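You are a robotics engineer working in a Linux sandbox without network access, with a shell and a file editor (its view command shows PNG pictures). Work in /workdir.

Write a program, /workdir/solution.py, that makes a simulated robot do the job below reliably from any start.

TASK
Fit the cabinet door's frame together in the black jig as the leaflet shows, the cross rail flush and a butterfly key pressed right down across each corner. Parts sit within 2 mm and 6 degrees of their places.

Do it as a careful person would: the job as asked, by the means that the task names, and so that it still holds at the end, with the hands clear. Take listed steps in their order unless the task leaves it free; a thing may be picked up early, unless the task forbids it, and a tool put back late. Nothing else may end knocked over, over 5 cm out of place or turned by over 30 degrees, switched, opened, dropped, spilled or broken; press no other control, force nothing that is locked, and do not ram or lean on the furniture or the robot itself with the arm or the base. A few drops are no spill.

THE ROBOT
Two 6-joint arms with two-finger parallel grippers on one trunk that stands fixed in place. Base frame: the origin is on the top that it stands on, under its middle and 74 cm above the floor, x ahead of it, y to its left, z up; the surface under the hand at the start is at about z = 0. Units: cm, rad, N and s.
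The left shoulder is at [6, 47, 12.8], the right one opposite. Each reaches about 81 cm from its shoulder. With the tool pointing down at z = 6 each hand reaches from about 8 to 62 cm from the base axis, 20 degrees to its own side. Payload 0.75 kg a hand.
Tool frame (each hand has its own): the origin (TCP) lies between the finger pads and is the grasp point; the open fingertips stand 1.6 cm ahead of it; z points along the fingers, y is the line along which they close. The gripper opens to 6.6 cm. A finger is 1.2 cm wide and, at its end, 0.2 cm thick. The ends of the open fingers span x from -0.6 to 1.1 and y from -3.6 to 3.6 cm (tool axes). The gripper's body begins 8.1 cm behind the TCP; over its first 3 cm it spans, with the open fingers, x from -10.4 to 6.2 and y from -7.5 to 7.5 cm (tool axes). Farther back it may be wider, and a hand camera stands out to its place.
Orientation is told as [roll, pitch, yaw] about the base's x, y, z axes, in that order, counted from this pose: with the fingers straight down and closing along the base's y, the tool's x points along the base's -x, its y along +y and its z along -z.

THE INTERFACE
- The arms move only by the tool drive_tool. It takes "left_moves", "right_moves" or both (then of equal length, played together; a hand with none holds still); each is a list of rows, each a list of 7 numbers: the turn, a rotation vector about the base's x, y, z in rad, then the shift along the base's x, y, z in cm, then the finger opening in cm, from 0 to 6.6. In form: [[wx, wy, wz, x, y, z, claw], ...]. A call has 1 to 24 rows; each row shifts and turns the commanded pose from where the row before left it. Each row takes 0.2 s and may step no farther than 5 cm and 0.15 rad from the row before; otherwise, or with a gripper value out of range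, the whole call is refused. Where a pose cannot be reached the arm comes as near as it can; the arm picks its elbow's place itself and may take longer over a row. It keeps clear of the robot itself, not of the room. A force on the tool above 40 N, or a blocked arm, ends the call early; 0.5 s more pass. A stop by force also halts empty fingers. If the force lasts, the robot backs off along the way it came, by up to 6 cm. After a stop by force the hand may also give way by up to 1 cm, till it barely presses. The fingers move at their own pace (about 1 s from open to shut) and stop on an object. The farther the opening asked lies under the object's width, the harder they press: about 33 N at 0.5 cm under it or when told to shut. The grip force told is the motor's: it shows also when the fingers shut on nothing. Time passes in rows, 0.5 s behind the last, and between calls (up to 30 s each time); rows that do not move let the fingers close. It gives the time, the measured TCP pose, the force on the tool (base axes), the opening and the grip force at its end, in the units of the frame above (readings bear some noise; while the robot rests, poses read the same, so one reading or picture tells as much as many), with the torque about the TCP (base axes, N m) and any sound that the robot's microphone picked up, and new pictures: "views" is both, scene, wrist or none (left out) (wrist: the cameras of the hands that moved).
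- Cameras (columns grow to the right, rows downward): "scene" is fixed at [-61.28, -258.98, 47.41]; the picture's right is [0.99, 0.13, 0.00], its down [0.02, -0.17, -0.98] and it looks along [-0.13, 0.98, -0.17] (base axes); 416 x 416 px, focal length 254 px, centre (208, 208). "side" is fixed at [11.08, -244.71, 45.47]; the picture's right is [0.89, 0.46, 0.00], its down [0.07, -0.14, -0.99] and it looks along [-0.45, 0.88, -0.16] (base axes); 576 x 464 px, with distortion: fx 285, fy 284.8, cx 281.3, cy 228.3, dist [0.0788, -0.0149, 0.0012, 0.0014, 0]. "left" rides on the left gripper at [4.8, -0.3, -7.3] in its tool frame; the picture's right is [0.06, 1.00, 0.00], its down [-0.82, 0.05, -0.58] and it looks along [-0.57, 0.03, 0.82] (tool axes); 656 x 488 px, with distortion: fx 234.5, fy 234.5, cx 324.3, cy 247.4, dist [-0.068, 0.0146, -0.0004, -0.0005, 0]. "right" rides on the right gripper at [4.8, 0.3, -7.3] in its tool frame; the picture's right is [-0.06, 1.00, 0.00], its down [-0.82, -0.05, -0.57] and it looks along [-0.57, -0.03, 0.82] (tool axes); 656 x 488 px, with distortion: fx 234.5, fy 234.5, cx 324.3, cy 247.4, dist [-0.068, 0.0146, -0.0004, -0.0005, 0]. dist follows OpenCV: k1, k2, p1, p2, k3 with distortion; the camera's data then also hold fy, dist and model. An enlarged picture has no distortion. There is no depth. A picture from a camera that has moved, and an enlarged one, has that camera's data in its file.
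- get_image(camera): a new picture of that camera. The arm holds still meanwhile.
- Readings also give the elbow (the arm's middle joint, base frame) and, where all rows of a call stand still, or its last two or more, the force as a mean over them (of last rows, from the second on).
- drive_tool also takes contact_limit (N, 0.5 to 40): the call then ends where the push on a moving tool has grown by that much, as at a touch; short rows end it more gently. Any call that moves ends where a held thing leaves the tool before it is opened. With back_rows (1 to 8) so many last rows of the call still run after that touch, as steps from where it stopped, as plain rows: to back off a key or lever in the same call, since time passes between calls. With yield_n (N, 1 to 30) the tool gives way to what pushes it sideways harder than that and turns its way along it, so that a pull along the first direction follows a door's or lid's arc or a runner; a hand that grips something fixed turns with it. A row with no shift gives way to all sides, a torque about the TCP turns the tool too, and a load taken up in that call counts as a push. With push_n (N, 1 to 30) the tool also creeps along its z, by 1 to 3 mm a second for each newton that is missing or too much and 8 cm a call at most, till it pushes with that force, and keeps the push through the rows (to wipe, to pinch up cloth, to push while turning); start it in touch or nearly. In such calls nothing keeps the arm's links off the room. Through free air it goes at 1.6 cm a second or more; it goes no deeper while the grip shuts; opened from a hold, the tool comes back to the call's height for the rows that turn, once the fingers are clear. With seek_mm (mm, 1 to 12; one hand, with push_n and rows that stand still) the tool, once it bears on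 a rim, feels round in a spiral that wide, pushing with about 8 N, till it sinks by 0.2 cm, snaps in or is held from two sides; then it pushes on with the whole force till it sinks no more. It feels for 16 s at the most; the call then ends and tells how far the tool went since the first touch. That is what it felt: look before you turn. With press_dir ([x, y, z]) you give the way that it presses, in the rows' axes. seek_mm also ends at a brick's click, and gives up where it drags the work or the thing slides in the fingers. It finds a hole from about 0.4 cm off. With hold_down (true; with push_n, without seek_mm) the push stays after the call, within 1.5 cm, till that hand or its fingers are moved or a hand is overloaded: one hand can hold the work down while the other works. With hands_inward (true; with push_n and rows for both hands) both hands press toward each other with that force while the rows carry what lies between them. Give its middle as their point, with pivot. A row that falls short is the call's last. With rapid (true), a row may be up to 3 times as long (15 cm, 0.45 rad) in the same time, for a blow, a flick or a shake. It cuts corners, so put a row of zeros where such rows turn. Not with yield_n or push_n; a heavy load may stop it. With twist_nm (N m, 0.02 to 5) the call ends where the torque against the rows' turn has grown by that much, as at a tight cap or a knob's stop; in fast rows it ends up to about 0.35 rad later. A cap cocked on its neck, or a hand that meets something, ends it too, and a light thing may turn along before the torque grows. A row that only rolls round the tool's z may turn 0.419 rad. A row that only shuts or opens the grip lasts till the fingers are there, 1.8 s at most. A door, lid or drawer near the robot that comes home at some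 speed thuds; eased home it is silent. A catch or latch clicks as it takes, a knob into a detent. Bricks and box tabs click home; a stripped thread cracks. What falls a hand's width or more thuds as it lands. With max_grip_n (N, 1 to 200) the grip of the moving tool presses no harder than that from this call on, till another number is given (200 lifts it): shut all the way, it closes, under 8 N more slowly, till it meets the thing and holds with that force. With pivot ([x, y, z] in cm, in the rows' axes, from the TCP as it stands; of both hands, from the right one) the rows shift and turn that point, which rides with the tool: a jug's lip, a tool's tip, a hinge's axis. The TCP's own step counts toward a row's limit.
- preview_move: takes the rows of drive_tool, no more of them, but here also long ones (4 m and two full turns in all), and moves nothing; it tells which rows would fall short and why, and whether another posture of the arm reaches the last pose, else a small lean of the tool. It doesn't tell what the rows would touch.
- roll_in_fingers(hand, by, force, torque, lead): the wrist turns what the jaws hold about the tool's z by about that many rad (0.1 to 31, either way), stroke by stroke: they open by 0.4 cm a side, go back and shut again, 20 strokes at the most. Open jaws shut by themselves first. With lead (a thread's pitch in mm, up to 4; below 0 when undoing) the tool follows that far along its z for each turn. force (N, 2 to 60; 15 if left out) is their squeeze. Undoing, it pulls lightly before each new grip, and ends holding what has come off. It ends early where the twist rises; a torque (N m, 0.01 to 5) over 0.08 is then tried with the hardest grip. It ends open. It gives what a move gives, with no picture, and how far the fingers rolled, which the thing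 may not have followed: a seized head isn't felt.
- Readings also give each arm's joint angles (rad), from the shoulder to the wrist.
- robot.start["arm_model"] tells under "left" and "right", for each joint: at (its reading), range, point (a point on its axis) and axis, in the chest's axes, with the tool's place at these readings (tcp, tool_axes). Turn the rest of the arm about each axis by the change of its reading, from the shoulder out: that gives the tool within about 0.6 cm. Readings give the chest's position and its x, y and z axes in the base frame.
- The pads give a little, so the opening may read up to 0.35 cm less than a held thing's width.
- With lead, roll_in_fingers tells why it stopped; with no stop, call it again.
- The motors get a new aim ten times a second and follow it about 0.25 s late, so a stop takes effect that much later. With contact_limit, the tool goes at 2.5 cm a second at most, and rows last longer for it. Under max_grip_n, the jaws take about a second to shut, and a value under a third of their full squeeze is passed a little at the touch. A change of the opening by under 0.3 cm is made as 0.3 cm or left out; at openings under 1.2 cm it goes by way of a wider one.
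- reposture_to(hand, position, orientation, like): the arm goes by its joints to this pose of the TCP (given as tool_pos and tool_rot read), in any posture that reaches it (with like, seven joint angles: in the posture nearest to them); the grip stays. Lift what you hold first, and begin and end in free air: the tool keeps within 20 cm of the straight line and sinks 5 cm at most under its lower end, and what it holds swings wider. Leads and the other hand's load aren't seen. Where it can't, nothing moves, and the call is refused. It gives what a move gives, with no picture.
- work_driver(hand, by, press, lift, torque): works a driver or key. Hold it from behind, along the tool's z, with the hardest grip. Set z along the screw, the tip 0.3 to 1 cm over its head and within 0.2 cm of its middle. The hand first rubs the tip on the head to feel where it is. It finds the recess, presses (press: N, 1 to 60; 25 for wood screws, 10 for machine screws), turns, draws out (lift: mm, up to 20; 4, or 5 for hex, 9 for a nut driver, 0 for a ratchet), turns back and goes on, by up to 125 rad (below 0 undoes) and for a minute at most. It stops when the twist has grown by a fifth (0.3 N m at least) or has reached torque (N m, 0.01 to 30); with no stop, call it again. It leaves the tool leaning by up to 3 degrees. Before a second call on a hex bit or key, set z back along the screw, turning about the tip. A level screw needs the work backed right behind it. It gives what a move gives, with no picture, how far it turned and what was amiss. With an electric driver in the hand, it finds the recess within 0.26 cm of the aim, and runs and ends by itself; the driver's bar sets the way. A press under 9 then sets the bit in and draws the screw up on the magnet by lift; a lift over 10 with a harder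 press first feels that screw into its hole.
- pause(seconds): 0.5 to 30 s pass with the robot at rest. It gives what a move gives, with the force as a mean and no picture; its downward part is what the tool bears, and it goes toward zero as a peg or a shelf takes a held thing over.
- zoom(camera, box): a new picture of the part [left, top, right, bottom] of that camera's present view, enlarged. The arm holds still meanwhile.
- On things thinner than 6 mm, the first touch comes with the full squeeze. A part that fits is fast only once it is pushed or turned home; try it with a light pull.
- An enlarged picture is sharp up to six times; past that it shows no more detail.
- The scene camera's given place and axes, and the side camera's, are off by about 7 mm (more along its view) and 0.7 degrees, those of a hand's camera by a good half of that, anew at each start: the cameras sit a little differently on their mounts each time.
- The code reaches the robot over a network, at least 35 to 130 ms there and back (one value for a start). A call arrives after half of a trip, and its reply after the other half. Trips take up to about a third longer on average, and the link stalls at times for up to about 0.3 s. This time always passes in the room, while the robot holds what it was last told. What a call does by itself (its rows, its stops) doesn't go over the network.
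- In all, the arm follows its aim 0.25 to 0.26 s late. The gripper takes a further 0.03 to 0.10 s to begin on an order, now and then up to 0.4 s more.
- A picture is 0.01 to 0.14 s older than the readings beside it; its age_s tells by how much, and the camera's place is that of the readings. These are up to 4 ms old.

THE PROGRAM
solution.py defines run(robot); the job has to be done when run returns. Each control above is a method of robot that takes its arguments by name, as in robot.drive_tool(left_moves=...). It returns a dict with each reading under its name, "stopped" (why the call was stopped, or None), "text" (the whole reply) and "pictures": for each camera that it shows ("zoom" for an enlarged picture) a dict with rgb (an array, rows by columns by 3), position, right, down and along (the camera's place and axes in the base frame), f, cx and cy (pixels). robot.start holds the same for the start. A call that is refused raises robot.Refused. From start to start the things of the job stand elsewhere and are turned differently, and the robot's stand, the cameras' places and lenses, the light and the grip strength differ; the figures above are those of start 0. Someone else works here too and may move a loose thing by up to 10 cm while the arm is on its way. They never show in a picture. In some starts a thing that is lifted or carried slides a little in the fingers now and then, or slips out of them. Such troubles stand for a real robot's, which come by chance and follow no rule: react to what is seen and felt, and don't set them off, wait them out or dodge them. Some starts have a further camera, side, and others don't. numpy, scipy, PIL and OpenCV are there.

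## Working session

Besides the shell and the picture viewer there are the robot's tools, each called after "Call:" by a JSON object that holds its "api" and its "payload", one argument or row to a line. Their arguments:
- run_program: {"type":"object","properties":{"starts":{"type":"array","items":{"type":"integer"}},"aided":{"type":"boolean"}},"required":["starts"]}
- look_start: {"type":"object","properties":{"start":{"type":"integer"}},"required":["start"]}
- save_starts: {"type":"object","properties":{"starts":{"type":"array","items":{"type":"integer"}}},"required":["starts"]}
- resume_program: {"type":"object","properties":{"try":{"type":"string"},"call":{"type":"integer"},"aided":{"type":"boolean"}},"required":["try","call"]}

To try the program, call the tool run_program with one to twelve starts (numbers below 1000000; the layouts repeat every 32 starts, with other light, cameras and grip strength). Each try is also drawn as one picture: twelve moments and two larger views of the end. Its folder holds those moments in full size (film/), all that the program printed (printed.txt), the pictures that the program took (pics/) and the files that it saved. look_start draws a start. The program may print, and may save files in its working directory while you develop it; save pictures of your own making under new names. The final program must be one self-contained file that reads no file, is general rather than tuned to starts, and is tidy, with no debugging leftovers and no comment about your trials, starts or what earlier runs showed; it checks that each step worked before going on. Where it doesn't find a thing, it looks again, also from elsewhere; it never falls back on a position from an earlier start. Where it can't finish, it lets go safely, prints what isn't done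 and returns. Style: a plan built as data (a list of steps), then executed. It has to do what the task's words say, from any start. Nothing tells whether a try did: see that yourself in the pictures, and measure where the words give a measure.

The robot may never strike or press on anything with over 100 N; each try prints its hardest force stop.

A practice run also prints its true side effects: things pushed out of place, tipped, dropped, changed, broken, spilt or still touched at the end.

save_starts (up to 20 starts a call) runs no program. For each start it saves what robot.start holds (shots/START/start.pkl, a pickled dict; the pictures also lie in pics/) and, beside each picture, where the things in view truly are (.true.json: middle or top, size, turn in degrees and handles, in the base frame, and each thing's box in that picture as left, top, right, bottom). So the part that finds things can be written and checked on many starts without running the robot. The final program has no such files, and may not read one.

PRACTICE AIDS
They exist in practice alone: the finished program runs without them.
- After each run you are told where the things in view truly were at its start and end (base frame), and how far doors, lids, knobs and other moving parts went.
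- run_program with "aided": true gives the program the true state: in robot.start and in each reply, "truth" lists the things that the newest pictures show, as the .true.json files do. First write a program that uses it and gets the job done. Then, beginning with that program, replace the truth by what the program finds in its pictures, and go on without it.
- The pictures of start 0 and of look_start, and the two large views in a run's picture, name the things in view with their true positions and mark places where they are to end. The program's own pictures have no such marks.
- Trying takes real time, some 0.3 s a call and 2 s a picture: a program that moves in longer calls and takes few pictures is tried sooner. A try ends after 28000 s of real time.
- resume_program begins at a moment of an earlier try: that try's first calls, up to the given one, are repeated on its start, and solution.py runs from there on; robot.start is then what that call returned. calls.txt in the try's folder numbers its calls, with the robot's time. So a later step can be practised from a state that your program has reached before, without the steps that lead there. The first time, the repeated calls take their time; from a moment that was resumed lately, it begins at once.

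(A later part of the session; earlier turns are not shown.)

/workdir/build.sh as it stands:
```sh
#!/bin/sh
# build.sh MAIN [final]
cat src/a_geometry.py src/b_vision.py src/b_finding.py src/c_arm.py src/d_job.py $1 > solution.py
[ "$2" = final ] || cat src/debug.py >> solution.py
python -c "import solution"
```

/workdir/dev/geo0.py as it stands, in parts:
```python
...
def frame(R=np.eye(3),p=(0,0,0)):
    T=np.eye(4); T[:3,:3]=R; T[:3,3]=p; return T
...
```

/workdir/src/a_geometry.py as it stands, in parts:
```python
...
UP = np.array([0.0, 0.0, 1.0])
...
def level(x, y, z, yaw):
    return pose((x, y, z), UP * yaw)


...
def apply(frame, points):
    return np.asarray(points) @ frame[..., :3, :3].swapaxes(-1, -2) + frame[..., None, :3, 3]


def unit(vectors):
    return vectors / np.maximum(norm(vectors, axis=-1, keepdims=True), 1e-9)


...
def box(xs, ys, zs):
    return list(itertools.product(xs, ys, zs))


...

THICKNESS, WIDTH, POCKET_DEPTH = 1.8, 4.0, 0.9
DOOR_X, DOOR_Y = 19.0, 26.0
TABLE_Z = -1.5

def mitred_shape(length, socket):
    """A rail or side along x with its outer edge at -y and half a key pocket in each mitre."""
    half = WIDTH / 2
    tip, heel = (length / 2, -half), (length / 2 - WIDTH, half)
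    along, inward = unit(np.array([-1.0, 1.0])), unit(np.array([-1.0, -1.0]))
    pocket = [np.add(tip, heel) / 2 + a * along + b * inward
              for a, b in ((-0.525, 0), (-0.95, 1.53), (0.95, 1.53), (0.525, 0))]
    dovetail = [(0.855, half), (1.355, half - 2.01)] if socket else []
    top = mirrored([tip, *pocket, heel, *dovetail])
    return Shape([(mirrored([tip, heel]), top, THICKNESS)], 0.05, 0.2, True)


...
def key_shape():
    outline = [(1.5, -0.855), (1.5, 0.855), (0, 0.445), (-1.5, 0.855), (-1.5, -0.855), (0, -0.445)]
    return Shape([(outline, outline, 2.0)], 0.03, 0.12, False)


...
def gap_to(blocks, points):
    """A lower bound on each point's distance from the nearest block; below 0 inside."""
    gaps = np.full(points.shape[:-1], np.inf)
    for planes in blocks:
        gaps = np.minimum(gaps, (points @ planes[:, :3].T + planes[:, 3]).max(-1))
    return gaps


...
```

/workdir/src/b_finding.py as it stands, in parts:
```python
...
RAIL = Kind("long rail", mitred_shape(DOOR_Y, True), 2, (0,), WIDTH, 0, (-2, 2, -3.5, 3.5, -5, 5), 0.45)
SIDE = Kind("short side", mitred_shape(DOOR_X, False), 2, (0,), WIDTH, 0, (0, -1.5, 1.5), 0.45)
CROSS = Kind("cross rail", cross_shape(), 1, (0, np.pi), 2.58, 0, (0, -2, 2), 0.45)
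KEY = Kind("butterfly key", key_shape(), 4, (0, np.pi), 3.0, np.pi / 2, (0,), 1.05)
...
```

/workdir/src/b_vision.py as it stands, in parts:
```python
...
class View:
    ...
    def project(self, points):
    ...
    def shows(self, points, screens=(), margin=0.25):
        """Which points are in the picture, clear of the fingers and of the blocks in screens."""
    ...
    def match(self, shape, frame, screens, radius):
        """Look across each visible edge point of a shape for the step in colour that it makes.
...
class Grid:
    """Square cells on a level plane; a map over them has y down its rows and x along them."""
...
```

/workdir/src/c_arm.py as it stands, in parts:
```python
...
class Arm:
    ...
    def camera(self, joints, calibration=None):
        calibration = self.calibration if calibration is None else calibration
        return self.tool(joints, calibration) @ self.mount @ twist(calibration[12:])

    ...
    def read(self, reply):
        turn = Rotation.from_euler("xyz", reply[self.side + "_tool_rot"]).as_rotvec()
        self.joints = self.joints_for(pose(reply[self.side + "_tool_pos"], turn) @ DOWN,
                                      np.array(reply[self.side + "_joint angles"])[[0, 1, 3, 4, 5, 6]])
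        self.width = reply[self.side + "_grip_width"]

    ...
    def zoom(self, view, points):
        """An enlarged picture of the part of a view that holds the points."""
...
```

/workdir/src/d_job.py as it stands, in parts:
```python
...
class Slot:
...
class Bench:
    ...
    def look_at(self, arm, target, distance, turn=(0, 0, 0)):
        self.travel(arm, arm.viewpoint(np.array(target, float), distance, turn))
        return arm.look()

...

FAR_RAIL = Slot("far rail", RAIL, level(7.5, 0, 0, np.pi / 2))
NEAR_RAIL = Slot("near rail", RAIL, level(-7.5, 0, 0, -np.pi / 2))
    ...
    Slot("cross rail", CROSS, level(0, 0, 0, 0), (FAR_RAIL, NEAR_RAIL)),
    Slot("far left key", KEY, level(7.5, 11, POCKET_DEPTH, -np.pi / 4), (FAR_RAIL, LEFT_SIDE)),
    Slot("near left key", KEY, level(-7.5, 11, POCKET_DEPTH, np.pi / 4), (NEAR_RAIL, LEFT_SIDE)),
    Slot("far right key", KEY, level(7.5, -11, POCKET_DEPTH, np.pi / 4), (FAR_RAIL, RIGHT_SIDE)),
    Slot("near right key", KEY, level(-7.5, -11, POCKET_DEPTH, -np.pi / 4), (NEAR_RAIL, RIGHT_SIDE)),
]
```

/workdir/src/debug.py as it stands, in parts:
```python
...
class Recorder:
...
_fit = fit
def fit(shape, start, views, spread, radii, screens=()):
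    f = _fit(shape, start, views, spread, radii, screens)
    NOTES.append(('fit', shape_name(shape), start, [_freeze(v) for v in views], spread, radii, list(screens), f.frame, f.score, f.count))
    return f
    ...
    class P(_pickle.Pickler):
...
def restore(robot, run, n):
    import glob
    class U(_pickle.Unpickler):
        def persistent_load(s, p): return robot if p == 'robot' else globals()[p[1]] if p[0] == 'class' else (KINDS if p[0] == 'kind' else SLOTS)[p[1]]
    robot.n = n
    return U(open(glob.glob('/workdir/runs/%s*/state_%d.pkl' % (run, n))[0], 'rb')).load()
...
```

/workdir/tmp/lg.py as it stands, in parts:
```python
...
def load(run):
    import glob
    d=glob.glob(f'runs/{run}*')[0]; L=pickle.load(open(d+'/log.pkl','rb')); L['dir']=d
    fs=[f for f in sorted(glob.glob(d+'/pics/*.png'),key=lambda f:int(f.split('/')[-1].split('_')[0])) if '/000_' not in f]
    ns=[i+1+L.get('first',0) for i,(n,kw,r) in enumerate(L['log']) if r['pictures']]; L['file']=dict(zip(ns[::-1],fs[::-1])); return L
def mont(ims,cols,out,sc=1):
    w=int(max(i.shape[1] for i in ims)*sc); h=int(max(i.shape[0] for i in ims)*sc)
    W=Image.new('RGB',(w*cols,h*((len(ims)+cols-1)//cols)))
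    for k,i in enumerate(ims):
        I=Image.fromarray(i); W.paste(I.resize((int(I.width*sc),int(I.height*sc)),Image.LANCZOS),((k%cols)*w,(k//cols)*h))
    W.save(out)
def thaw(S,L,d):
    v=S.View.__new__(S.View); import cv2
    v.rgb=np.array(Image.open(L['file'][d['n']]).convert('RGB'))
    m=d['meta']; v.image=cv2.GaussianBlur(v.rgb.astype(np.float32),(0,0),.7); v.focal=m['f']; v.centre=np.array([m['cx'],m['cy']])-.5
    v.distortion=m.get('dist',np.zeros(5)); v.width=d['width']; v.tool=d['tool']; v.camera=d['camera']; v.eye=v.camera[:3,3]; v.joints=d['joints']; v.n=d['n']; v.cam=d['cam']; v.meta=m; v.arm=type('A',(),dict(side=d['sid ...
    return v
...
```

View /workdir/tmp/a.png

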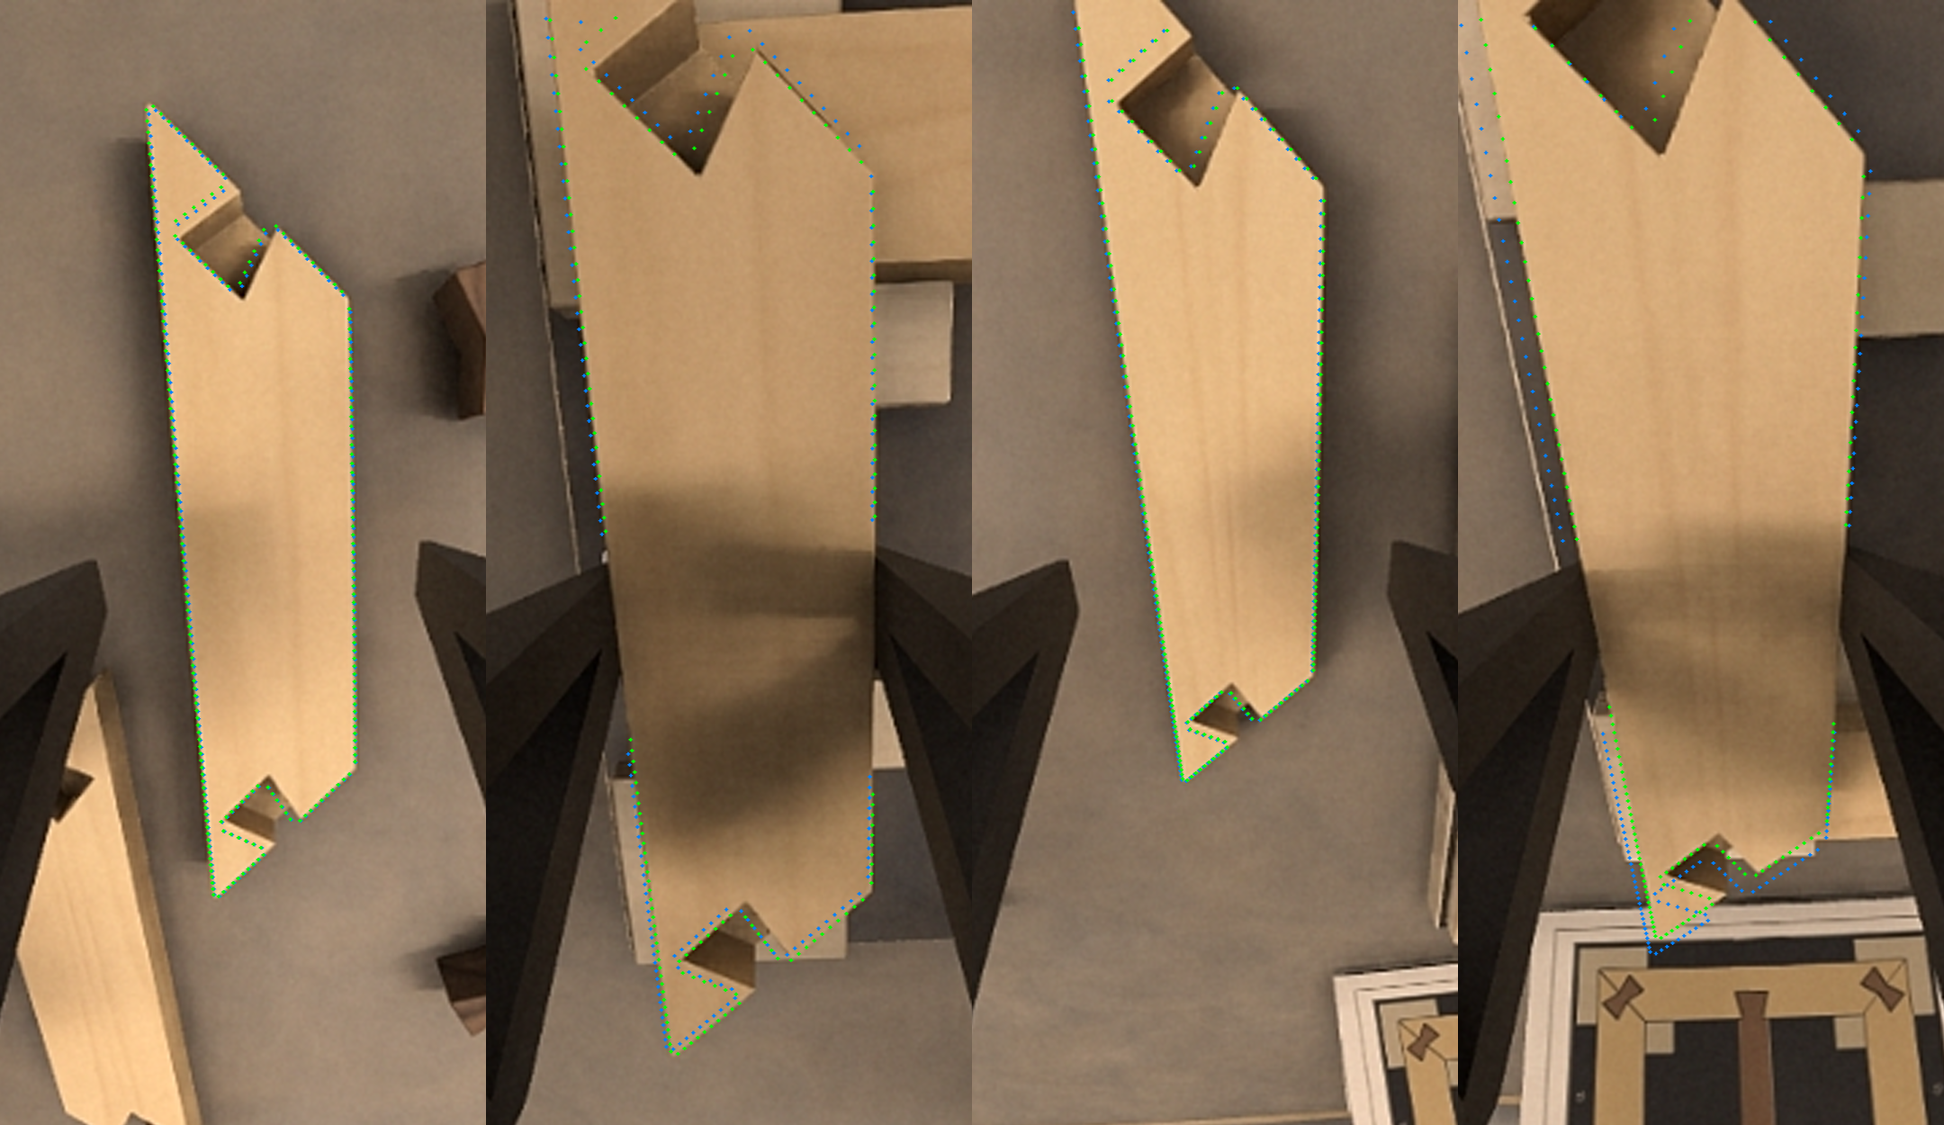

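```bash
cd /workdir && cat > tmp/z2.py <<'E'
import sys; sys.path[:0]=['tmp']
from lg import *; import solution as S, cv2
ims=[]
for run in ('024','025'):
  L=load(run)
  for n in L['notes']:
    if n[0]=='fit' and n[1] in('SIDE','RAIL') and n[8]>.6 and n[3][0]['n']>67:
        d=n[3][0]; v=thaw(S,L,d); sh=getattr(S,n[1]).shape; fr=n[7]
        half=13 if n[1]=='RAIL' else 9.5
        for sg in (1,-1):
            g=S.Grid((-3,-3),(3,3),0,.015); P=g.points*(sg,1,1)+(sg*(half-2),0,1.8)
            W=S.apply(fr,P.reshape(-1,3))
            if v.shows(W[::97]).mean()<.6: continue
            im=cv2.remap(v.rgb,v.project(W).reshape(*P.shape[:2],2).astype(np.float32),None,cv2.INTER_CUBIC)
            o=sh.tops[0]; o=(o-(half-2,0)+3)/.015
            cv2.polylines(im,[np.round(o).astype(np.int32)],True,(0,255,0),1)
            cv2.putText(im,'%s %d %d'%(n[1],d['n'],sg),(5,390),0,.7,(255,255,0),2)
            ims.append(im)
mont(ims,4,'tmp/a.png',1)
E
python tmp/z2.py; cat shots/0/pics/*scene*.true.json | head -c 3000
```

```text
{"time_s": 0.0, "things": [{"name": "long maple rail", "centre": [34.6, 17.5, 0.9], "size": [25.8, 4.0, 1.8], "yaw": 175.0, "tilt": 0, "foot_top_z": [0.0, 1.8]}, {"name": "long maple rail", "centre": [37.6, 25.2, 0.9], "size": [25.8, 4.0, 1.8], "yaw": 1.0, "tilt": 0, "foot_top_z": [0.0, 1.8]}, {"name": "short maple side", "centre": [28.0, -26.0, 0.9], "size": [18.8, 4.0, 1.8], "yaw": -5.0, "tilt": 0, "foot_top_z": [0.0, 1.8], "box": [335, 212, 356, 215]}, {"name": "short maple side", "centre": [39.4, -33.7, 0.9], "size": [18.8, 4.0, 1.8], "yaw": 172.0, "tilt": 0, "foot_top_z": [0.0, 1.8], "box": [349, 213, 374, 217]}, {"name": "walnut cross rail", "centre": [28.7, 37.5, 0.9], "size": [14.9, 2.6, 1.8], "yaw": 178.0, "tilt": 0, "foot_top_z": [0.0, 1.8]},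 {"name": "walnut butterfly key", "centre": [25.3, -38.2, 1.0], "size": [3.0, 1.7, 2.0], "yaw": 110.0, "tilt": 0, "foot_top_z": [0.0, 2.0]}, {"name": "walnut butterfly key", "centre": [22.2, -44.6, 1.0], "size": [3.0, 1.7, 2.0], "yaw": 51.0, "tilt": 0, "foot_top_z": [0.0, 2.0]}, {"name": "walnut butterfly key", "centre": [35.6, -47.4, 1.0], "size": [3.0, 1.7, 2.0], "yaw": 120.0, "tilt": 0, "foot_top_z": [0.0, 2.0]}, {"name": "walnut butterfly key", "centre": [43.2, -39.6, 1.0], "size": [3.0, 1.7, 2.0], "yaw": 5.0, "tilt": 0, "foot_top_z": [0.0, 2.0]}, {"name": "cabinet door leaflet", "centre": [62.0, -3.3, 13.3], "size": [42.0, 19.3, 26.5], "yaw": -89.0, "tilt": 0, "foot_top_z": [0.0, 26.5], "box": [352, 181, 397, 215]}]}
```

View /workdir/tmp/a.png

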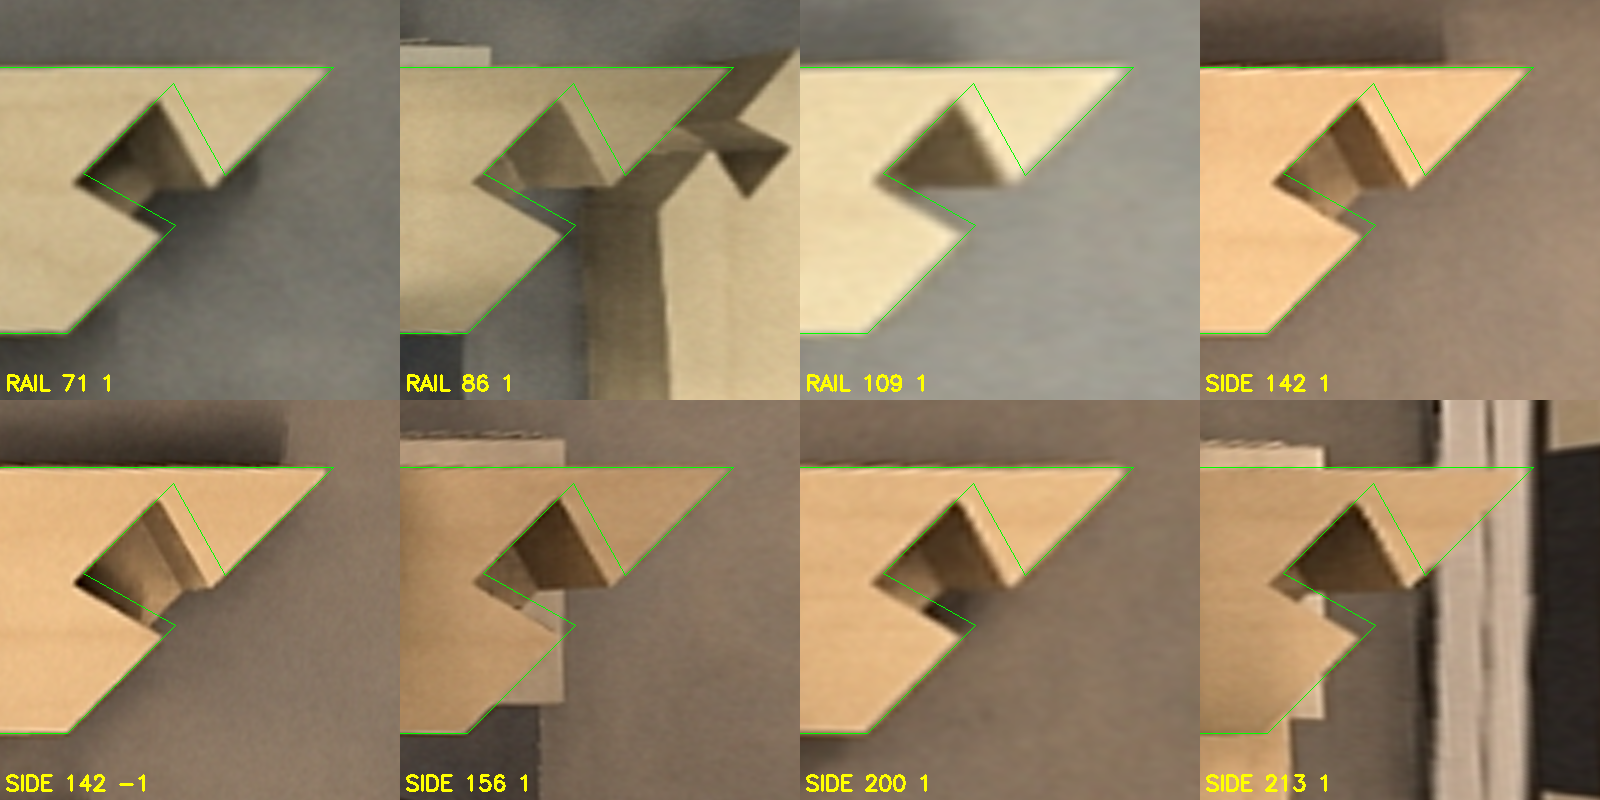

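```bash
cd /workdir && cat > tmp/main.py <<'E'
def run(robot):
    b = restore(robot, '024', 67)
    if isinstance(b, tuple): b = b[0]
    done = set()
    for part in b.loose:
        k = part.kind
        if k in done and k is not KEY: continue
        done.add(k)
        arm = min(b.arms, key=lambda a: norm(a.shoulder - part.frame[:3, 3]))
        spots = {RAIL: [(11, 0), (0, 1), (-11, 0)], SIDE: [(7.5, 0), (-7.5, 0)], CROSS: [(6.4, 0), (-6.4, 0)], KEY: [(0, 0)]}[k]
        for dist in (20, 12):
            c = part.frame[:3, 3]
            v = b.look_at(arm, c + UP * 1.8, dist, (0, -0.25, 0))
            s = fit(k.shape, part.frame, [v], (1, 1, .1, .01, .01, .1), (1.2, .8, .5, .3, .2, .1))
            vs = [v]
            for sp in spots:
                pts = apply(s.frame, np.array(box((-2.3, 2.3), (-2.3, 2.3), [1.8])) + (*sp, 0))
                if v.shows(pts).all(): vs.append(arm.zoom(v, pts))
            s = fit(k.shape, s.frame, vs, (1, 1, .1, .01, .01, .1), (.2, .1))
            print(k.name, dist, len(vs), round(s.score, 2))
E
./build.sh tmp/main.py
```

```text
(no output)
```

Call:
{"api": "resume_program", "payload": {
  "try": "024_start0",
  "call": 67,
  "aided": true
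}}

```text
start 0: the program ran to its end; ended at 167 s after 48 calls; force stops 0; side effects: none; picture: runs/026_start0/film.png
truly, at the start (base frame, cm): long maple rail middle [34.6, 17.5, 0.9], turned 175.0 degrees; long maple rail middle [37.6, 25.2, 0.9], turned 1.0 degrees; short maple side middle [28.0, -26.0, 0.9], turned -5.0 degrees; short maple side middle [39.4, -33.7, 0.9], turned 172.0 degrees; walnut cross rail middle [28.7, 37.5, 0.9], turned 178.0 degrees; walnut butterfly key middle [25.3, -38.2, 1.0], turned 110.0 degrees; walnut butterfly key middle [22.2, -44.6, 1.0], turned 51.0 degrees; walnut butterfly key middle [35.6, -47.4, 1.0], turned 120.0 degrees; walnut butterfly key middle [43.2, -39.6, 1.0], turned 5.0 degrees; cabinet door leaflet middle [62.0, -3.3, 13.3], turned -89.0 degrees
truly, at the end (base frame, cm): long maple rail middle [34.6, 17.5, 0.9], turned 175.0 degrees; long maple rail middle [37.6, 25.2, 0.9], turned 1.0 degrees; short maple side middle [28.0, -26.0, 0.9], turned -5.0 degrees; short maple side middle [39.4, -33.7, 0.9], turned 172.0 degrees; walnut cross rail middle [28.7, 37.5, 0.9], turned 178.0 degrees; walnut butterfly key middle [25.3, -38.2, 1.0], turned 110.0 degrees; walnut butterfly key middle [22.2, -44.6, 1.0], turned 51.0 degrees; walnut butterfly key middle [35.6, -47.4, 1.0], turned 120.0 degrees; walnut butterfly key middle [43.2, -39.6, 1.0], turned 5.0 degrees; worn sanding sleeve middle [38.0, 61.0, 12.4], turned -90.0 degrees; new sanding sleeve middle [31.0, 43.5, 3.8], turned -90.0 degrees; blue scrap tray middle [34.0, 83.5, 1.8], turned -90.0 degrees
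long rail 20 3 0.95
long rail 12 3 0.94
short side 20 2 0.88
short side 12 2 0.88
cross rail 20 2 0.94
cross rail 12 2 0.9
butterfly key 20 2 0.85
butterfly key 12 2 0.89
butterfly key 20 2 0.84
butterfly key 12 2 0.88
butterfly key 20 2 0.93
butterfly key 12 2 0.93
butterfly key 20 2 0.92
butterfly key 12 2 0.96
calls 115 real 36 s, cpu 1 s
```

```bash
cd /workdir && cat > tmp/z3.py <<'E'
import sys; sys.path[:0]=['tmp']
from lg import *; import solution as S, cv2
ims=[]
L=load('026')
for n in L['notes']:
    if n[0]=='fit' and len(n[3])>1:
        k=getattr(S,n[1]); sh=k.shape; fr=n[7]
        for d in n[3][1:]:
            v=thaw(S,L,d)
            # centre of the zoom on the top plane
            ray=v.camera[:3,:3]@np.r_[(np.array(v.rgb.shape[1::-1])/2-v.centre)/v.focal,1]
            e=S.apply(S.inv(fr),v.eye)[0]; r=fr[:3,:3].T@ray; c=e+r*(sh.height-e[2])/r[2]
            spots={'RAIL': [(11, 0), (0, 1), (-11, 0)], 'SIDE': [(7.5, 0), (-7.5, 0)], 'CROSS': [(6.4, 0), (-6.4, 0)], 'KEY': [(0, 0)]}[n[1]]
            c=np.array(min(spots,key=lambda s:np.hypot(*(s-c[:2]))))
            g=S.Grid((-2.3,-2.3),(2.3,2.3),0,.01); P=g.points+(*c,sh.height)
            W=S.apply(fr,P.reshape(-1,3))
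            im=cv2.remap(v.rgb,v.project(W).reshape(*P.shape[:2],2).astype(np.float32),None,cv2.INTER_CUBIC)
            o=sh.tops[0]; o=(o-c+2.3)/.01
            cv2.polylines(im,[np.round(o*16).astype(np.int32)],True,(0,255,0),1,cv2.LINE_AA,4)
            cv2.putText(im,'%s %d %s'%(n[1],d['n'],c),(5,450),0,.7,(255,255,0),2)
            ims.append(im)
mont(ims,4,'tmp/a.png',1)
E
python tmp/z3.py
```

```text
(no output)
```

View /workdir/tmp/a.png

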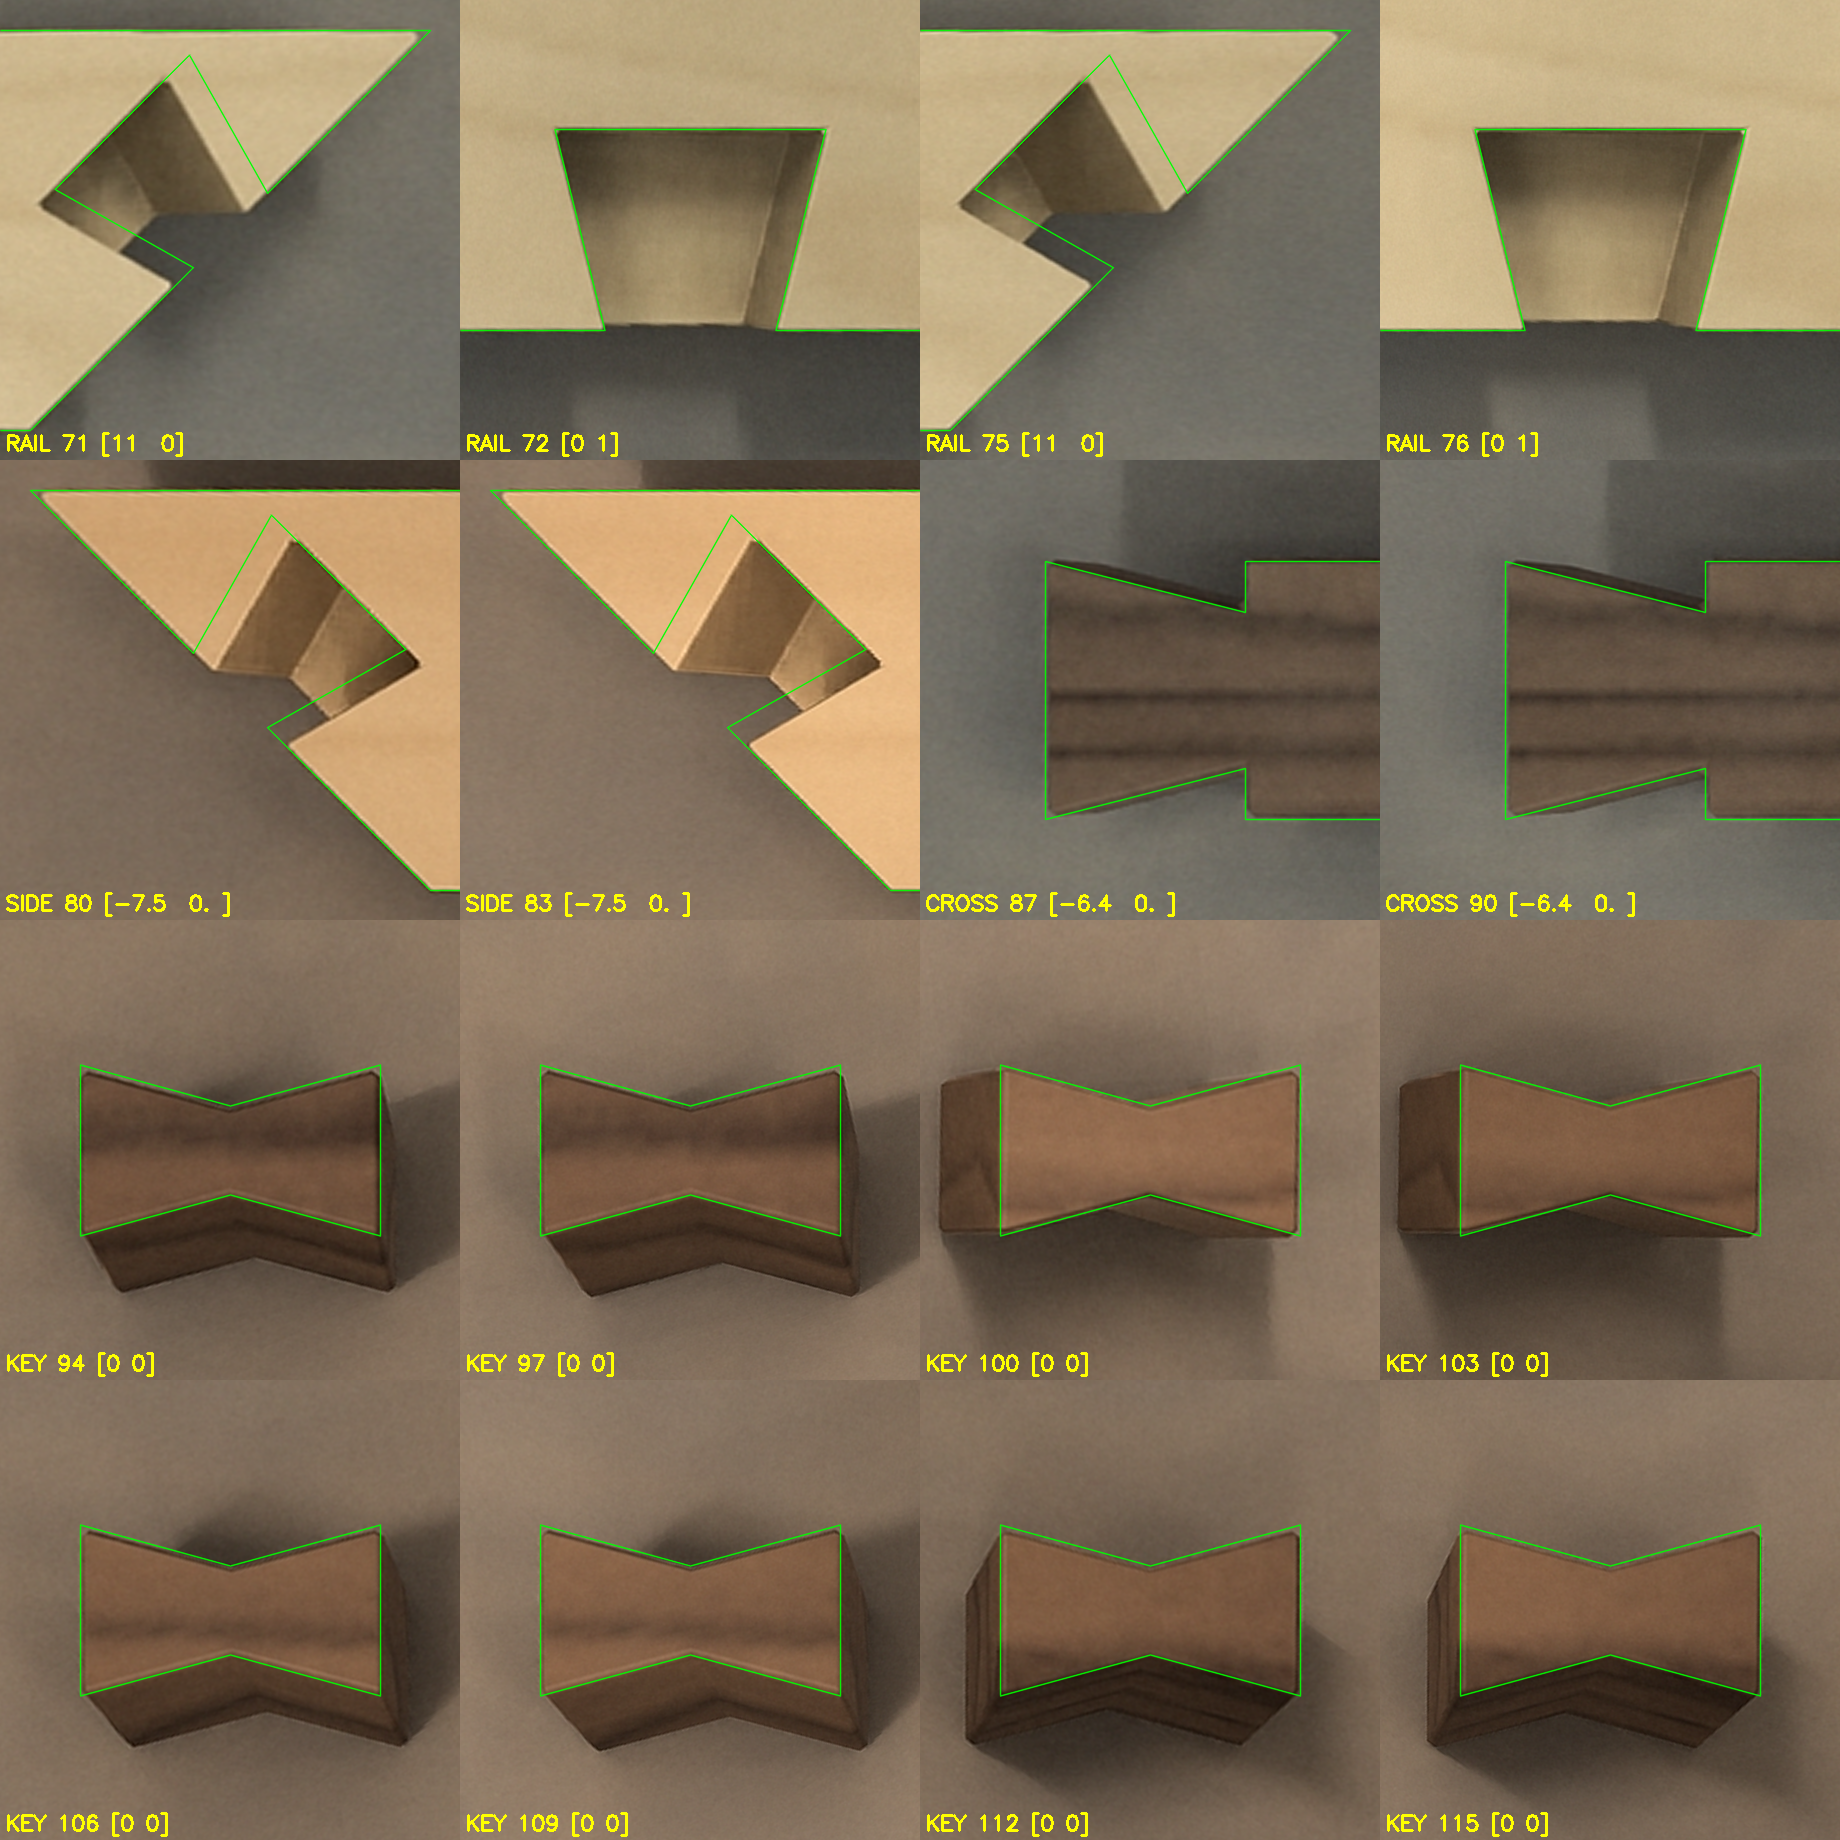

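```bash
cd /workdir && python - <<'E'
import re
s=open('src/a_geometry.py').read()
s=s.replace("""    along, inward = unit(np.array([-1.0, 1.0])), unit(np.array([-1.0, -1.0]))
    pocket = [np.add(tip, heel) / 2 + a * along + b * inward
              for a, b in ((-0.525, 0), (-0.95, 1.53), (0.95, 1.53), (0.525, 0))]""","""    along, inward = unit(np.array([-1.0, 1.0])), unit(np.array([-1.0, -1.0]))
    pocket = [tip + (KEY_INSET * np.sqrt(2) + a) * along + b * inward
              for a, b in ((-0.5, 0), (-0.91, 1.55), (0.91, 1.55), (0.5, 0))]""")
s=s.replace("THICKNESS, WIDTH, POCKET_DEPTH = 1.8, 4.0, 0.9\n","THICKNESS, WIDTH, POCKET_DEPTH = 1.8, 4.0, 0.9\nKEY_INSET = 2.2  # of a key's middle from the door's edges\n")
open('src/a_geometry.py','w').write(s)
E
./build.sh tmp/main.py; cat > tmp/z4.py <<'E'
import sys; sys.path[:0]=['tmp']
from lg import *; import solution as S, cv2, collections
L=load('026'); R=collections.defaultdict(list)
for n in L['notes']:
    if n[0]=='fit' and len(n[3])>1:
        k=getattr(S,n[1]); sh=k.shape; vs=[thaw(S,L,d) for d in n[3]]
        f=S._fit(sh,n[7],vs,(1,1,.1,.01,.01,.1),(.3,.2,.1,.07))
        print(n[1],round(f.score,2),f.frame[2,3].round(2))
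        for v in vs[1:]:
            p,a,found,st,px=v.match(sh,f.frame,(),.1)
            top=p[:,2]>sh.height-.1; o=sh.tops[0]
            A,B=o,np.roll(o,-1,0)
            for i in range(len(o)):
                t=S.unit(B[i]-A[i]); nn=np.array([t[1],-t[0]])
                if S.gap_to(sh.blocks,np.array([[*((A[i]+B[i])/2),1]]))[0]>9: pass
                s=(p[:,:2]-A[i])@t; d=(p[:,:2]-A[i])@nn
                m=top&(abs(d)<.1)&(s>0.05)&(s<S.norm(B[i]-A[i])-.05)&(st>.05)
                if m.sum()>=2:
                    key=(n[1],tuple(np.round(abs((A[i]+B[i])/2) if n[1] in('KEY','CROSS') else (abs((A[i]+B[i])[0]/2),(A[i]+B[i])[1]/2),2)))
                    R[key].append(np.median(found[m]/abs(a[m,:2]@nn)))
for k,v in R.items(): print(k[0],[float(x) for x in k[1]],np.round(np.array(v)*10,2))
E
python tmp/z4.py; grep -rn "2\.2\b" dev/*.py | head -5
```

```text
RAIL 1.0 -1.53
RAIL 1.0 -1.49
SIDE 1.0 -1.42
SIDE 1.0 -1.39
CROSS 0.95 -1.59
CROSS 0.9 -1.6
KEY 0.87 -1.5
KEY 0.94 -1.66
KEY 0.85 -1.63
KEY 0.89 -1.65
KEY 0.93 -1.69
KEY 0.94 -1.68
KEY 0.93 -1.65
KEY 0.98 -1.63
RAIL [12.08, -1.08] [-0.08 -0.09]
RAIL [10.75, -0.85] [0.07 0.06]
RAIL [9.7, -0.9] [0.15 0.15]
RAIL [9.75, 0.15] [0.07 0.11]
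RAIL [9.72, 1.28] [-0.   -0.01]
RAIL [4.93, 2.0] [-0.04 -0.04 -0.03 -0.06 -0.02 -0.03]
RAIL [0.0, -2.0] [-0.04 -0.01 -0.01 -0.01]
RAIL [1.1, 1.0] [-0.   -0.04  0.01 -0.06]
RAIL [0.0, -0.01] [-0.01 -0.02]
SIDE [0.0, 2.0] [-0.05 -0.05]
SIDE [6.22, 1.28] [-0.01 -0.02]
SIDE [6.25, 0.15] [0.09 0.1 ]
SIDE [6.2, -0.9] [0.14 0.14]
SIDE [7.25, -0.85] [-0.03 -0.02]
SIDE [8.58, -1.08] [-0.07 -0.07]
SIDE [0.0, -2.0] [-0.05 -0.03]
CROSS [0.0, 1.29] [-0.17 -0.09 -0.13 -0.07]
CROSS [6.45, 1.04] [-0.26 -0.04 -0.16 -0.02]
CROSS [7.45, 0.0] [-0.03 -0.01]
KEY [1.5, 0.0] [-0.37  0.14  0.01  0.06  0.01  0.02  0.06  0.01 -0.06  0.02  0.01  0.09  0.13  0.    0.18  0.  ]
KEY [0.75, 0.65] [-0.05 -0.07 -0.27 -0.18 -0.19 -0.03 -0.12 -0.19 -0.08 -0.35 -0.16 -0.42 -0.06  0.03 -0.04 -0.38 -0.14 -0.06 -0.09 -0.4  -0.13 -0.07 -0.1  -0.38 -0.   -0.12 -0.32 -0.24  0.   -0.12 -0.26 -0.25]
```

```bash
cd /workdir && python - <<'E'
s=open('src/a_geometry.py').read()
s=s.replace("((-0.5, 0), (-0.91, 1.55), (0.91, 1.55), (0.5, 0))","((-0.49, 0), (-0.905, 1.535), (0.905, 1.535), (0.49, 0))")
s=s.replace("[(1.5, -0.855), (1.5, 0.855), (0, 0.445), (-1.5, 0.855), (-1.5, -0.855), (0, -0.445)]","[(1.5, -0.84), (1.5, 0.84), (0, 0.425), (-1.5, 0.84), (-1.5, -0.84), (0, -0.425)]")
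open('src/a_geometry.py','w').write(s)
s=open('src/d_job.py').read()
s=s.replace("level(7.5, 11, POCKET_DEPTH","level(KEY_X, KEY_Y, POCKET_DEPTH").replace("level(-7.5, 11, POCKET_DEPTH","level(-KEY_X, KEY_Y, POCKET_DEPTH").replace("level(7.5, -11, POCKET_DEPTH","level(KEY_X, -KEY_Y, POCKET_DEPTH").replace("level(-7.5, -11, POCKET_DEPTH","level(-KEY_X, -KEY_Y, POCKET_DEPTH")
s=s.replace('FAR_RAIL = Slot(','KEY_X, KEY_Y = DOOR_X / 2 - KEY_INSET, DOOR_Y / 2 - KEY_INSET\nFAR_RAIL = Slot(')
open('src/d_job.py','w').write(s)
E
cat > tmp/cl.py <<'E'
"""cl.py RUN a b: call list"""
import sys; sys.path[:0]=['tmp']
from lg import *
L=load(sys.argv[1]); a,b=int(sys.argv[2]),int(sys.argv[3])
for i,(n,kw,r) in enumerate(L['log']):
    k=i+1+L.get('first',0)
    if a<=k<=b:
        sd='left' if 'left_moves' in kw or kw.get('hand')=='left' or kw.get('camera')=='left' else 'right'
        if n=='drive_tool':
            m=np.array(kw[sd+'_moves']); print(k,sd[0],len(m),'d',m[:,3:6].sum(0).round(2),'p',np.round(r[sd+'_tool_pos'],2),'r',np.round(np.array(r[sd+'_tool_rot'])*1000).astype(int),'F',np.round(r[sd+'_contact_force'],1),'w',r[sd+'_grip_width'],r['stopped'] or '',{x:y for x,y in kw.items() if 'moves' not in x} or '')
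        else: print(k,n)
E
python tmp/cl.py 025 156 196; python tmp/cl.py 025 213 232
```

```text
156 get_image
157 r 2 d [ 0.03  0.01 -0.13] p [36.01  5.09  5.81] r [   77   281 -3110] F [ 4.6  9.4 -1.3] w 3.89  
158 r 2 d [0.08 0.09 0.04] p [36.05  5.23  5.66] r [   56   290 -3124] F [10.  21.1 -0.2] w 3.89  
159 r 2 d [-0.    0.03 -0.25] p [36.08  5.33  5.65] r [   51   291 -3126] F [ 8.2 17.9 -0.7] w 3.89  
160 r 2 d [-0.02 -0.03 -0.26] p [36.04  5.22  5.16] r [   56   288 -3124] F [ 9.8 22.3 -0.6] w 3.89  
161 r 2 d [ 0.01  0.04 -0.25] p [36.04  5.23  5.13] r [   52   290 -3126] F [ 8.5 19.7 -1.6] w 3.89  
162 r 2 d [ 0.01  0.03 -0.25] p [35.99  5.31  5.04] r [   51   292 -3126] F [ 2.4  5.2 -1.9] w 3.89  
163 r 2 d [ 0.03 -0.02 -0.15] p [36.    5.3   4.92] r [   49   291 -3124] F [ 8.  17.1 -0.3] w 3.89  
164 r 2 d [-0.02  0.17 -0.13] p [36.02  5.46  4.79] r [   42   295 -3124] F [ 8.1 17.5  0. ] w 3.89  
165 r 2 d [-0.04 -0.2  -0.13] p [35.93  5.19  4.76] r [   56   288 -3124] F [-3.7 -8.6 -3.8] w 3.89  
166 r 2 d [ 0.18 -0.09  0.01] p [36.    5.25  4.62] r [   53   293 -3121] F [ 7.6 17.  -0.6] w 3.89  
167 r 2 d [ 0.07 -0.19 -0.11] p [35.94  5.08  4.27] r [   63   299 -3115] F [ 9.8 20.4 -1. ] w 3.89  
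168 r 2 d [-0.17  0.2  -0.31] p [35.82  5.19  4.52] r [   60   293 -3121] F [ -3.9 -10.5  -3.6] w 3.89  
169 r 2 d [0.19 0.04 0.21] p [36.02  5.28  5.01] r [   52   304 -3122] F [ -6.  -14.2  -2.6] w 3.89  
170 r 2 d [ 0.2  -0.03  0.27] p [36.18  5.38  5.01] r [   47   312 -3124] F [ 5.  10.7  0.9] w 3.89  
171 r 2 d [-0.47  0.1   0.04] p [35.76  5.31  4.96] r [   51   292 -3124] F [-2.6 -4.3 -2.3] w 3.89  
172 r 2 d [-0.08  0.05  0.02] p [35.77  5.31  4.98] r [   51   292 -3124] F [-5.4 -9.6 -3.3] w 3.89  
173 r 2 d [0.19 0.05 0.08] p [35.84  5.49  5.  ] r [   42   293 -3124] F [ 0.1  1.8 -1.6] w 3.89  
174 r 2 d [ 0.19 -0.06  0.09] p [36.02  5.32  5.08] r [   52   302 -3122] F [-3.7 -9.8 -3.8] w 3.89  
175 r 2 d [0.14 0.14 0.13] p [36.16  5.51  5.43] r [   42   309 -3126] F [-2.2 -3.9 -1.6] w 3.89  
176 r 2 d [-0.31 -0.17  0.1 ] p [35.91  5.25  5.23] r [   54   295 -3124] F [-3.4 -8.1 -3.5] w 3.89  
177 r 2 d [ 0.17 -0.1   0.  ] p [36.05  5.27  5.3 ] r [   54   303 -3122] F [ 0.9  0.  -2.2] w 3.89  
178 r 2 d [ 0.07 -0.19  0.11] p [36.09  5.14  5.72] r [   58   304 -3128] F [ -6.4 -12.4  -4.2] w 3.89  
179 r 2 d [-0.09  0.18 -0.29] p [36.18  5.36  5.72] r [   47   309 -3126] F [4.4 9.7 2.3] w 3.89  
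180 r 2 d [-0.2   0.04 -0.32] p [35.98  5.4   5.07] r [   45   299 -3122] F [ 6.2 13.   0.5] w 3.89  
181 r 2 d [-0.05 -0.18 -0.26] p [35.88  5.07  4.86] r [   61   293 -3122] F [-2.7 -7.1 -3. ] w 3.89  
182 r 2 d [-0.    0.02 -0.25] p [35.9   5.17  4.86] r [   56   295 -3122] F [ 2.4  6.  -1.3] w 3.89  
183 r 2 d [ 0.1   0.18 -0.22] p [36.02  5.36  4.87] r [   45   300 -3128] F [ 0.8 -0.1  0.6] w 3.89  
184 r 2 d [0.06 0.19 0.02] p [36.04  5.52  4.55] r [   39   304 -3124] F [-0.7 -0.9 -1.4] w 3.89  
185 r 2 d [-0.07 -0.24 -0.27] p [36.08  5.45  4.41] r [   37   305 -3129] F [ 6.7 12.9  2.1] w 3.89  
186 r 2 d [-0.02 -0.2  -0.2 ] p [35.99  5.19  4.39] r [   51   301 -3128] F [2.3 5.2 0.1] w 3.89  
187 r 2 d [ 0.11 -0.17  0.  ] p [35.97  5.11  4.08] r [   58   305 -3121] F [ 9.  20.2  1.5] w 3.89  
188 r 2 d [ 0.01  0.24 -0.25] p [35.97  5.12  4.12] r [   58   305 -3121] F [ -7.2 -15.6  -1.9] w 3.89  
189 r 2 d [0.16 0.12 0.03] p [36.02  5.21  4.11] r [   52   307 -3122] F [ -8.7 -18.6  -1.2] w 3.89  
190 r 2 d [0.19 0.06 0.06] p [36.02  5.23  3.98] r [   52   312 -3120] F [ 2.4 10.3  4.8] w 3.89  
191 r 2 d [ 0.2   0.04 -0.06] p [36.01  5.26  3.92] r [   56   319 -3121] F [-0.4  5.6  4.6] w 3.89  
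192 r 2 d [0.2  0.01 0.01] p [36.02  5.28  3.92] r [   56   321 -3121] F [ -9.1 -14.7   1.5] w 3.89  
193 r 2 d [ 0.2  -0.02  0.08] p [36.01  5.28  3.89] r [   59   330 -3119] F [-5.6 -5.8  2. ] w 3.89  
194 r 2 d [-1.24 -0.15 -0.46] p [35.95  5.17  3.5 ] r [   48   300 -3124] F [-0.4 -1.5 -1.7] w 3.89  
195 r 2 d [ 0.14 -0.03 -0.2 ] p [35.9   5.17  3.51] r [   48   299 -3124] F [-0.5 -2.  -0.9] w 3.89  
196 r 2 d [0. 0. 0.] p [35.91  5.2   3.51] r [   47   299 -3124] F [3.3 9.  0.6] w 4.59  
213 get_image
214 r 2 d [ 0.01  0.09 -1.26] p [ 36.65 -16.88   6.03] r [-62  47  24] F [-6.6 -7.1  0. ] w 3.89  
215 r 2 d [-0.19 -0.12  0.64] p [ 36.72 -16.79   6.02] r [-54  40  24] F [ 7.5  8.3 -2.4] w 3.89  
216 r 2 d [ 0.02  0.06 -0.  ] p [ 36.71 -16.79   6.06] r [-52  40  24] F [ 7.7  7.2 -2.9] w 3.89  
217 r 2 d [ 0.02  0.06 -0.  ] p [ 36.67 -16.75   6.07] r [-50  42  23] F [ 4.6  4.8 -2.2] w 3.89  
218 r 2 d [ 0.05  0.04 -0.  ] p [ 36.75 -16.64   6.02] r [-47  37  23] F [ 6.1  4.6 -3.3] w 3.89  
219 r 2 d [ 0.01 -0.02 -0.25] p [ 36.8  -16.56   6.02] r [-42  33  23] F [ 7.3  7.2 -1.8] w 3.89  
220 r 2 d [-0.03 -0.07 -0.25] p [ 36.72 -16.66   5.78] r [-42  31  23] F [ 6.1  5.7 -0.9] w 3.89  
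221 r 2 d [ 0.01 -0.02 -0.25] p [ 36.73 -16.71   5.75] r [-44  31  24] F [ 1.1  0.9 -1.3] w 3.89  
222 r 2 d [ 0.03 -0.13 -0.06] p [ 36.73 -16.71   5.74] r [-46  32  24] F [2.  1.7 0.8] w 3.89  
223 r 2 d [ 0.02 -0.2  -0.  ] p [ 36.89 -16.91   5.73] r [-54  21  26] F [ 4.1  3.6 -0.8] w 3.89  
224 r 2 d [ 0.07  0.36 -0.03] p [ 36.83 -16.73   5.72] r [-45  24  23] F [ 0.1 -0.5  0.1] w 3.89  
225 r 2 d [-0.11  0.17 -0.  ] p [ 36.77 -16.54   5.7 ] r [-37  26  19] F [2.3 1.5 0.7] w 3.89  
226 r 2 d [-0.08 -0.07 -0.01] p [ 36.76 -16.55   5.67] r [-37  26  19] F [ 5.3  4.9 -0.6] w 3.89  
227 r 2 d [-0.14 -0.14 -0.02] p [ 36.64 -16.71   5.65] r [-42  33  19] F [ 5.   3.9 -0.1] w 3.89  
228 r 2 d [-0.2  -0.02 -0.02] p [ 36.26 -16.72   5.59] r [-42  49  16] F [ 1.1  1.9 -0.3] w 3.89  
229 r 2 d [ 0.13  0.1  -0.07] p [ 36.38 -16.65   5.59] r [-36  44  18] F [ 2.8  3.3 -0.7] w 3.89  
230 r 2 d [ 0.2  -0.03  0.  ] p [ 36.54 -16.69   5.56] r [-40  37  21] F [ 2.4  1.9 -0.9] w 3.89  
231 r 2 d [ 0.2  -0.01 -0.03] p [ 36.69 -16.75   5.57] r [-42  28  25] F [0.3 0.8 0. ] w 3.89  
232 r 2 d [0.2  0.04 0.01] p [ 36.77 -16.7    5.54] r [-42  24  26] F [1.9 1.5 3.1] w 3.89  
```

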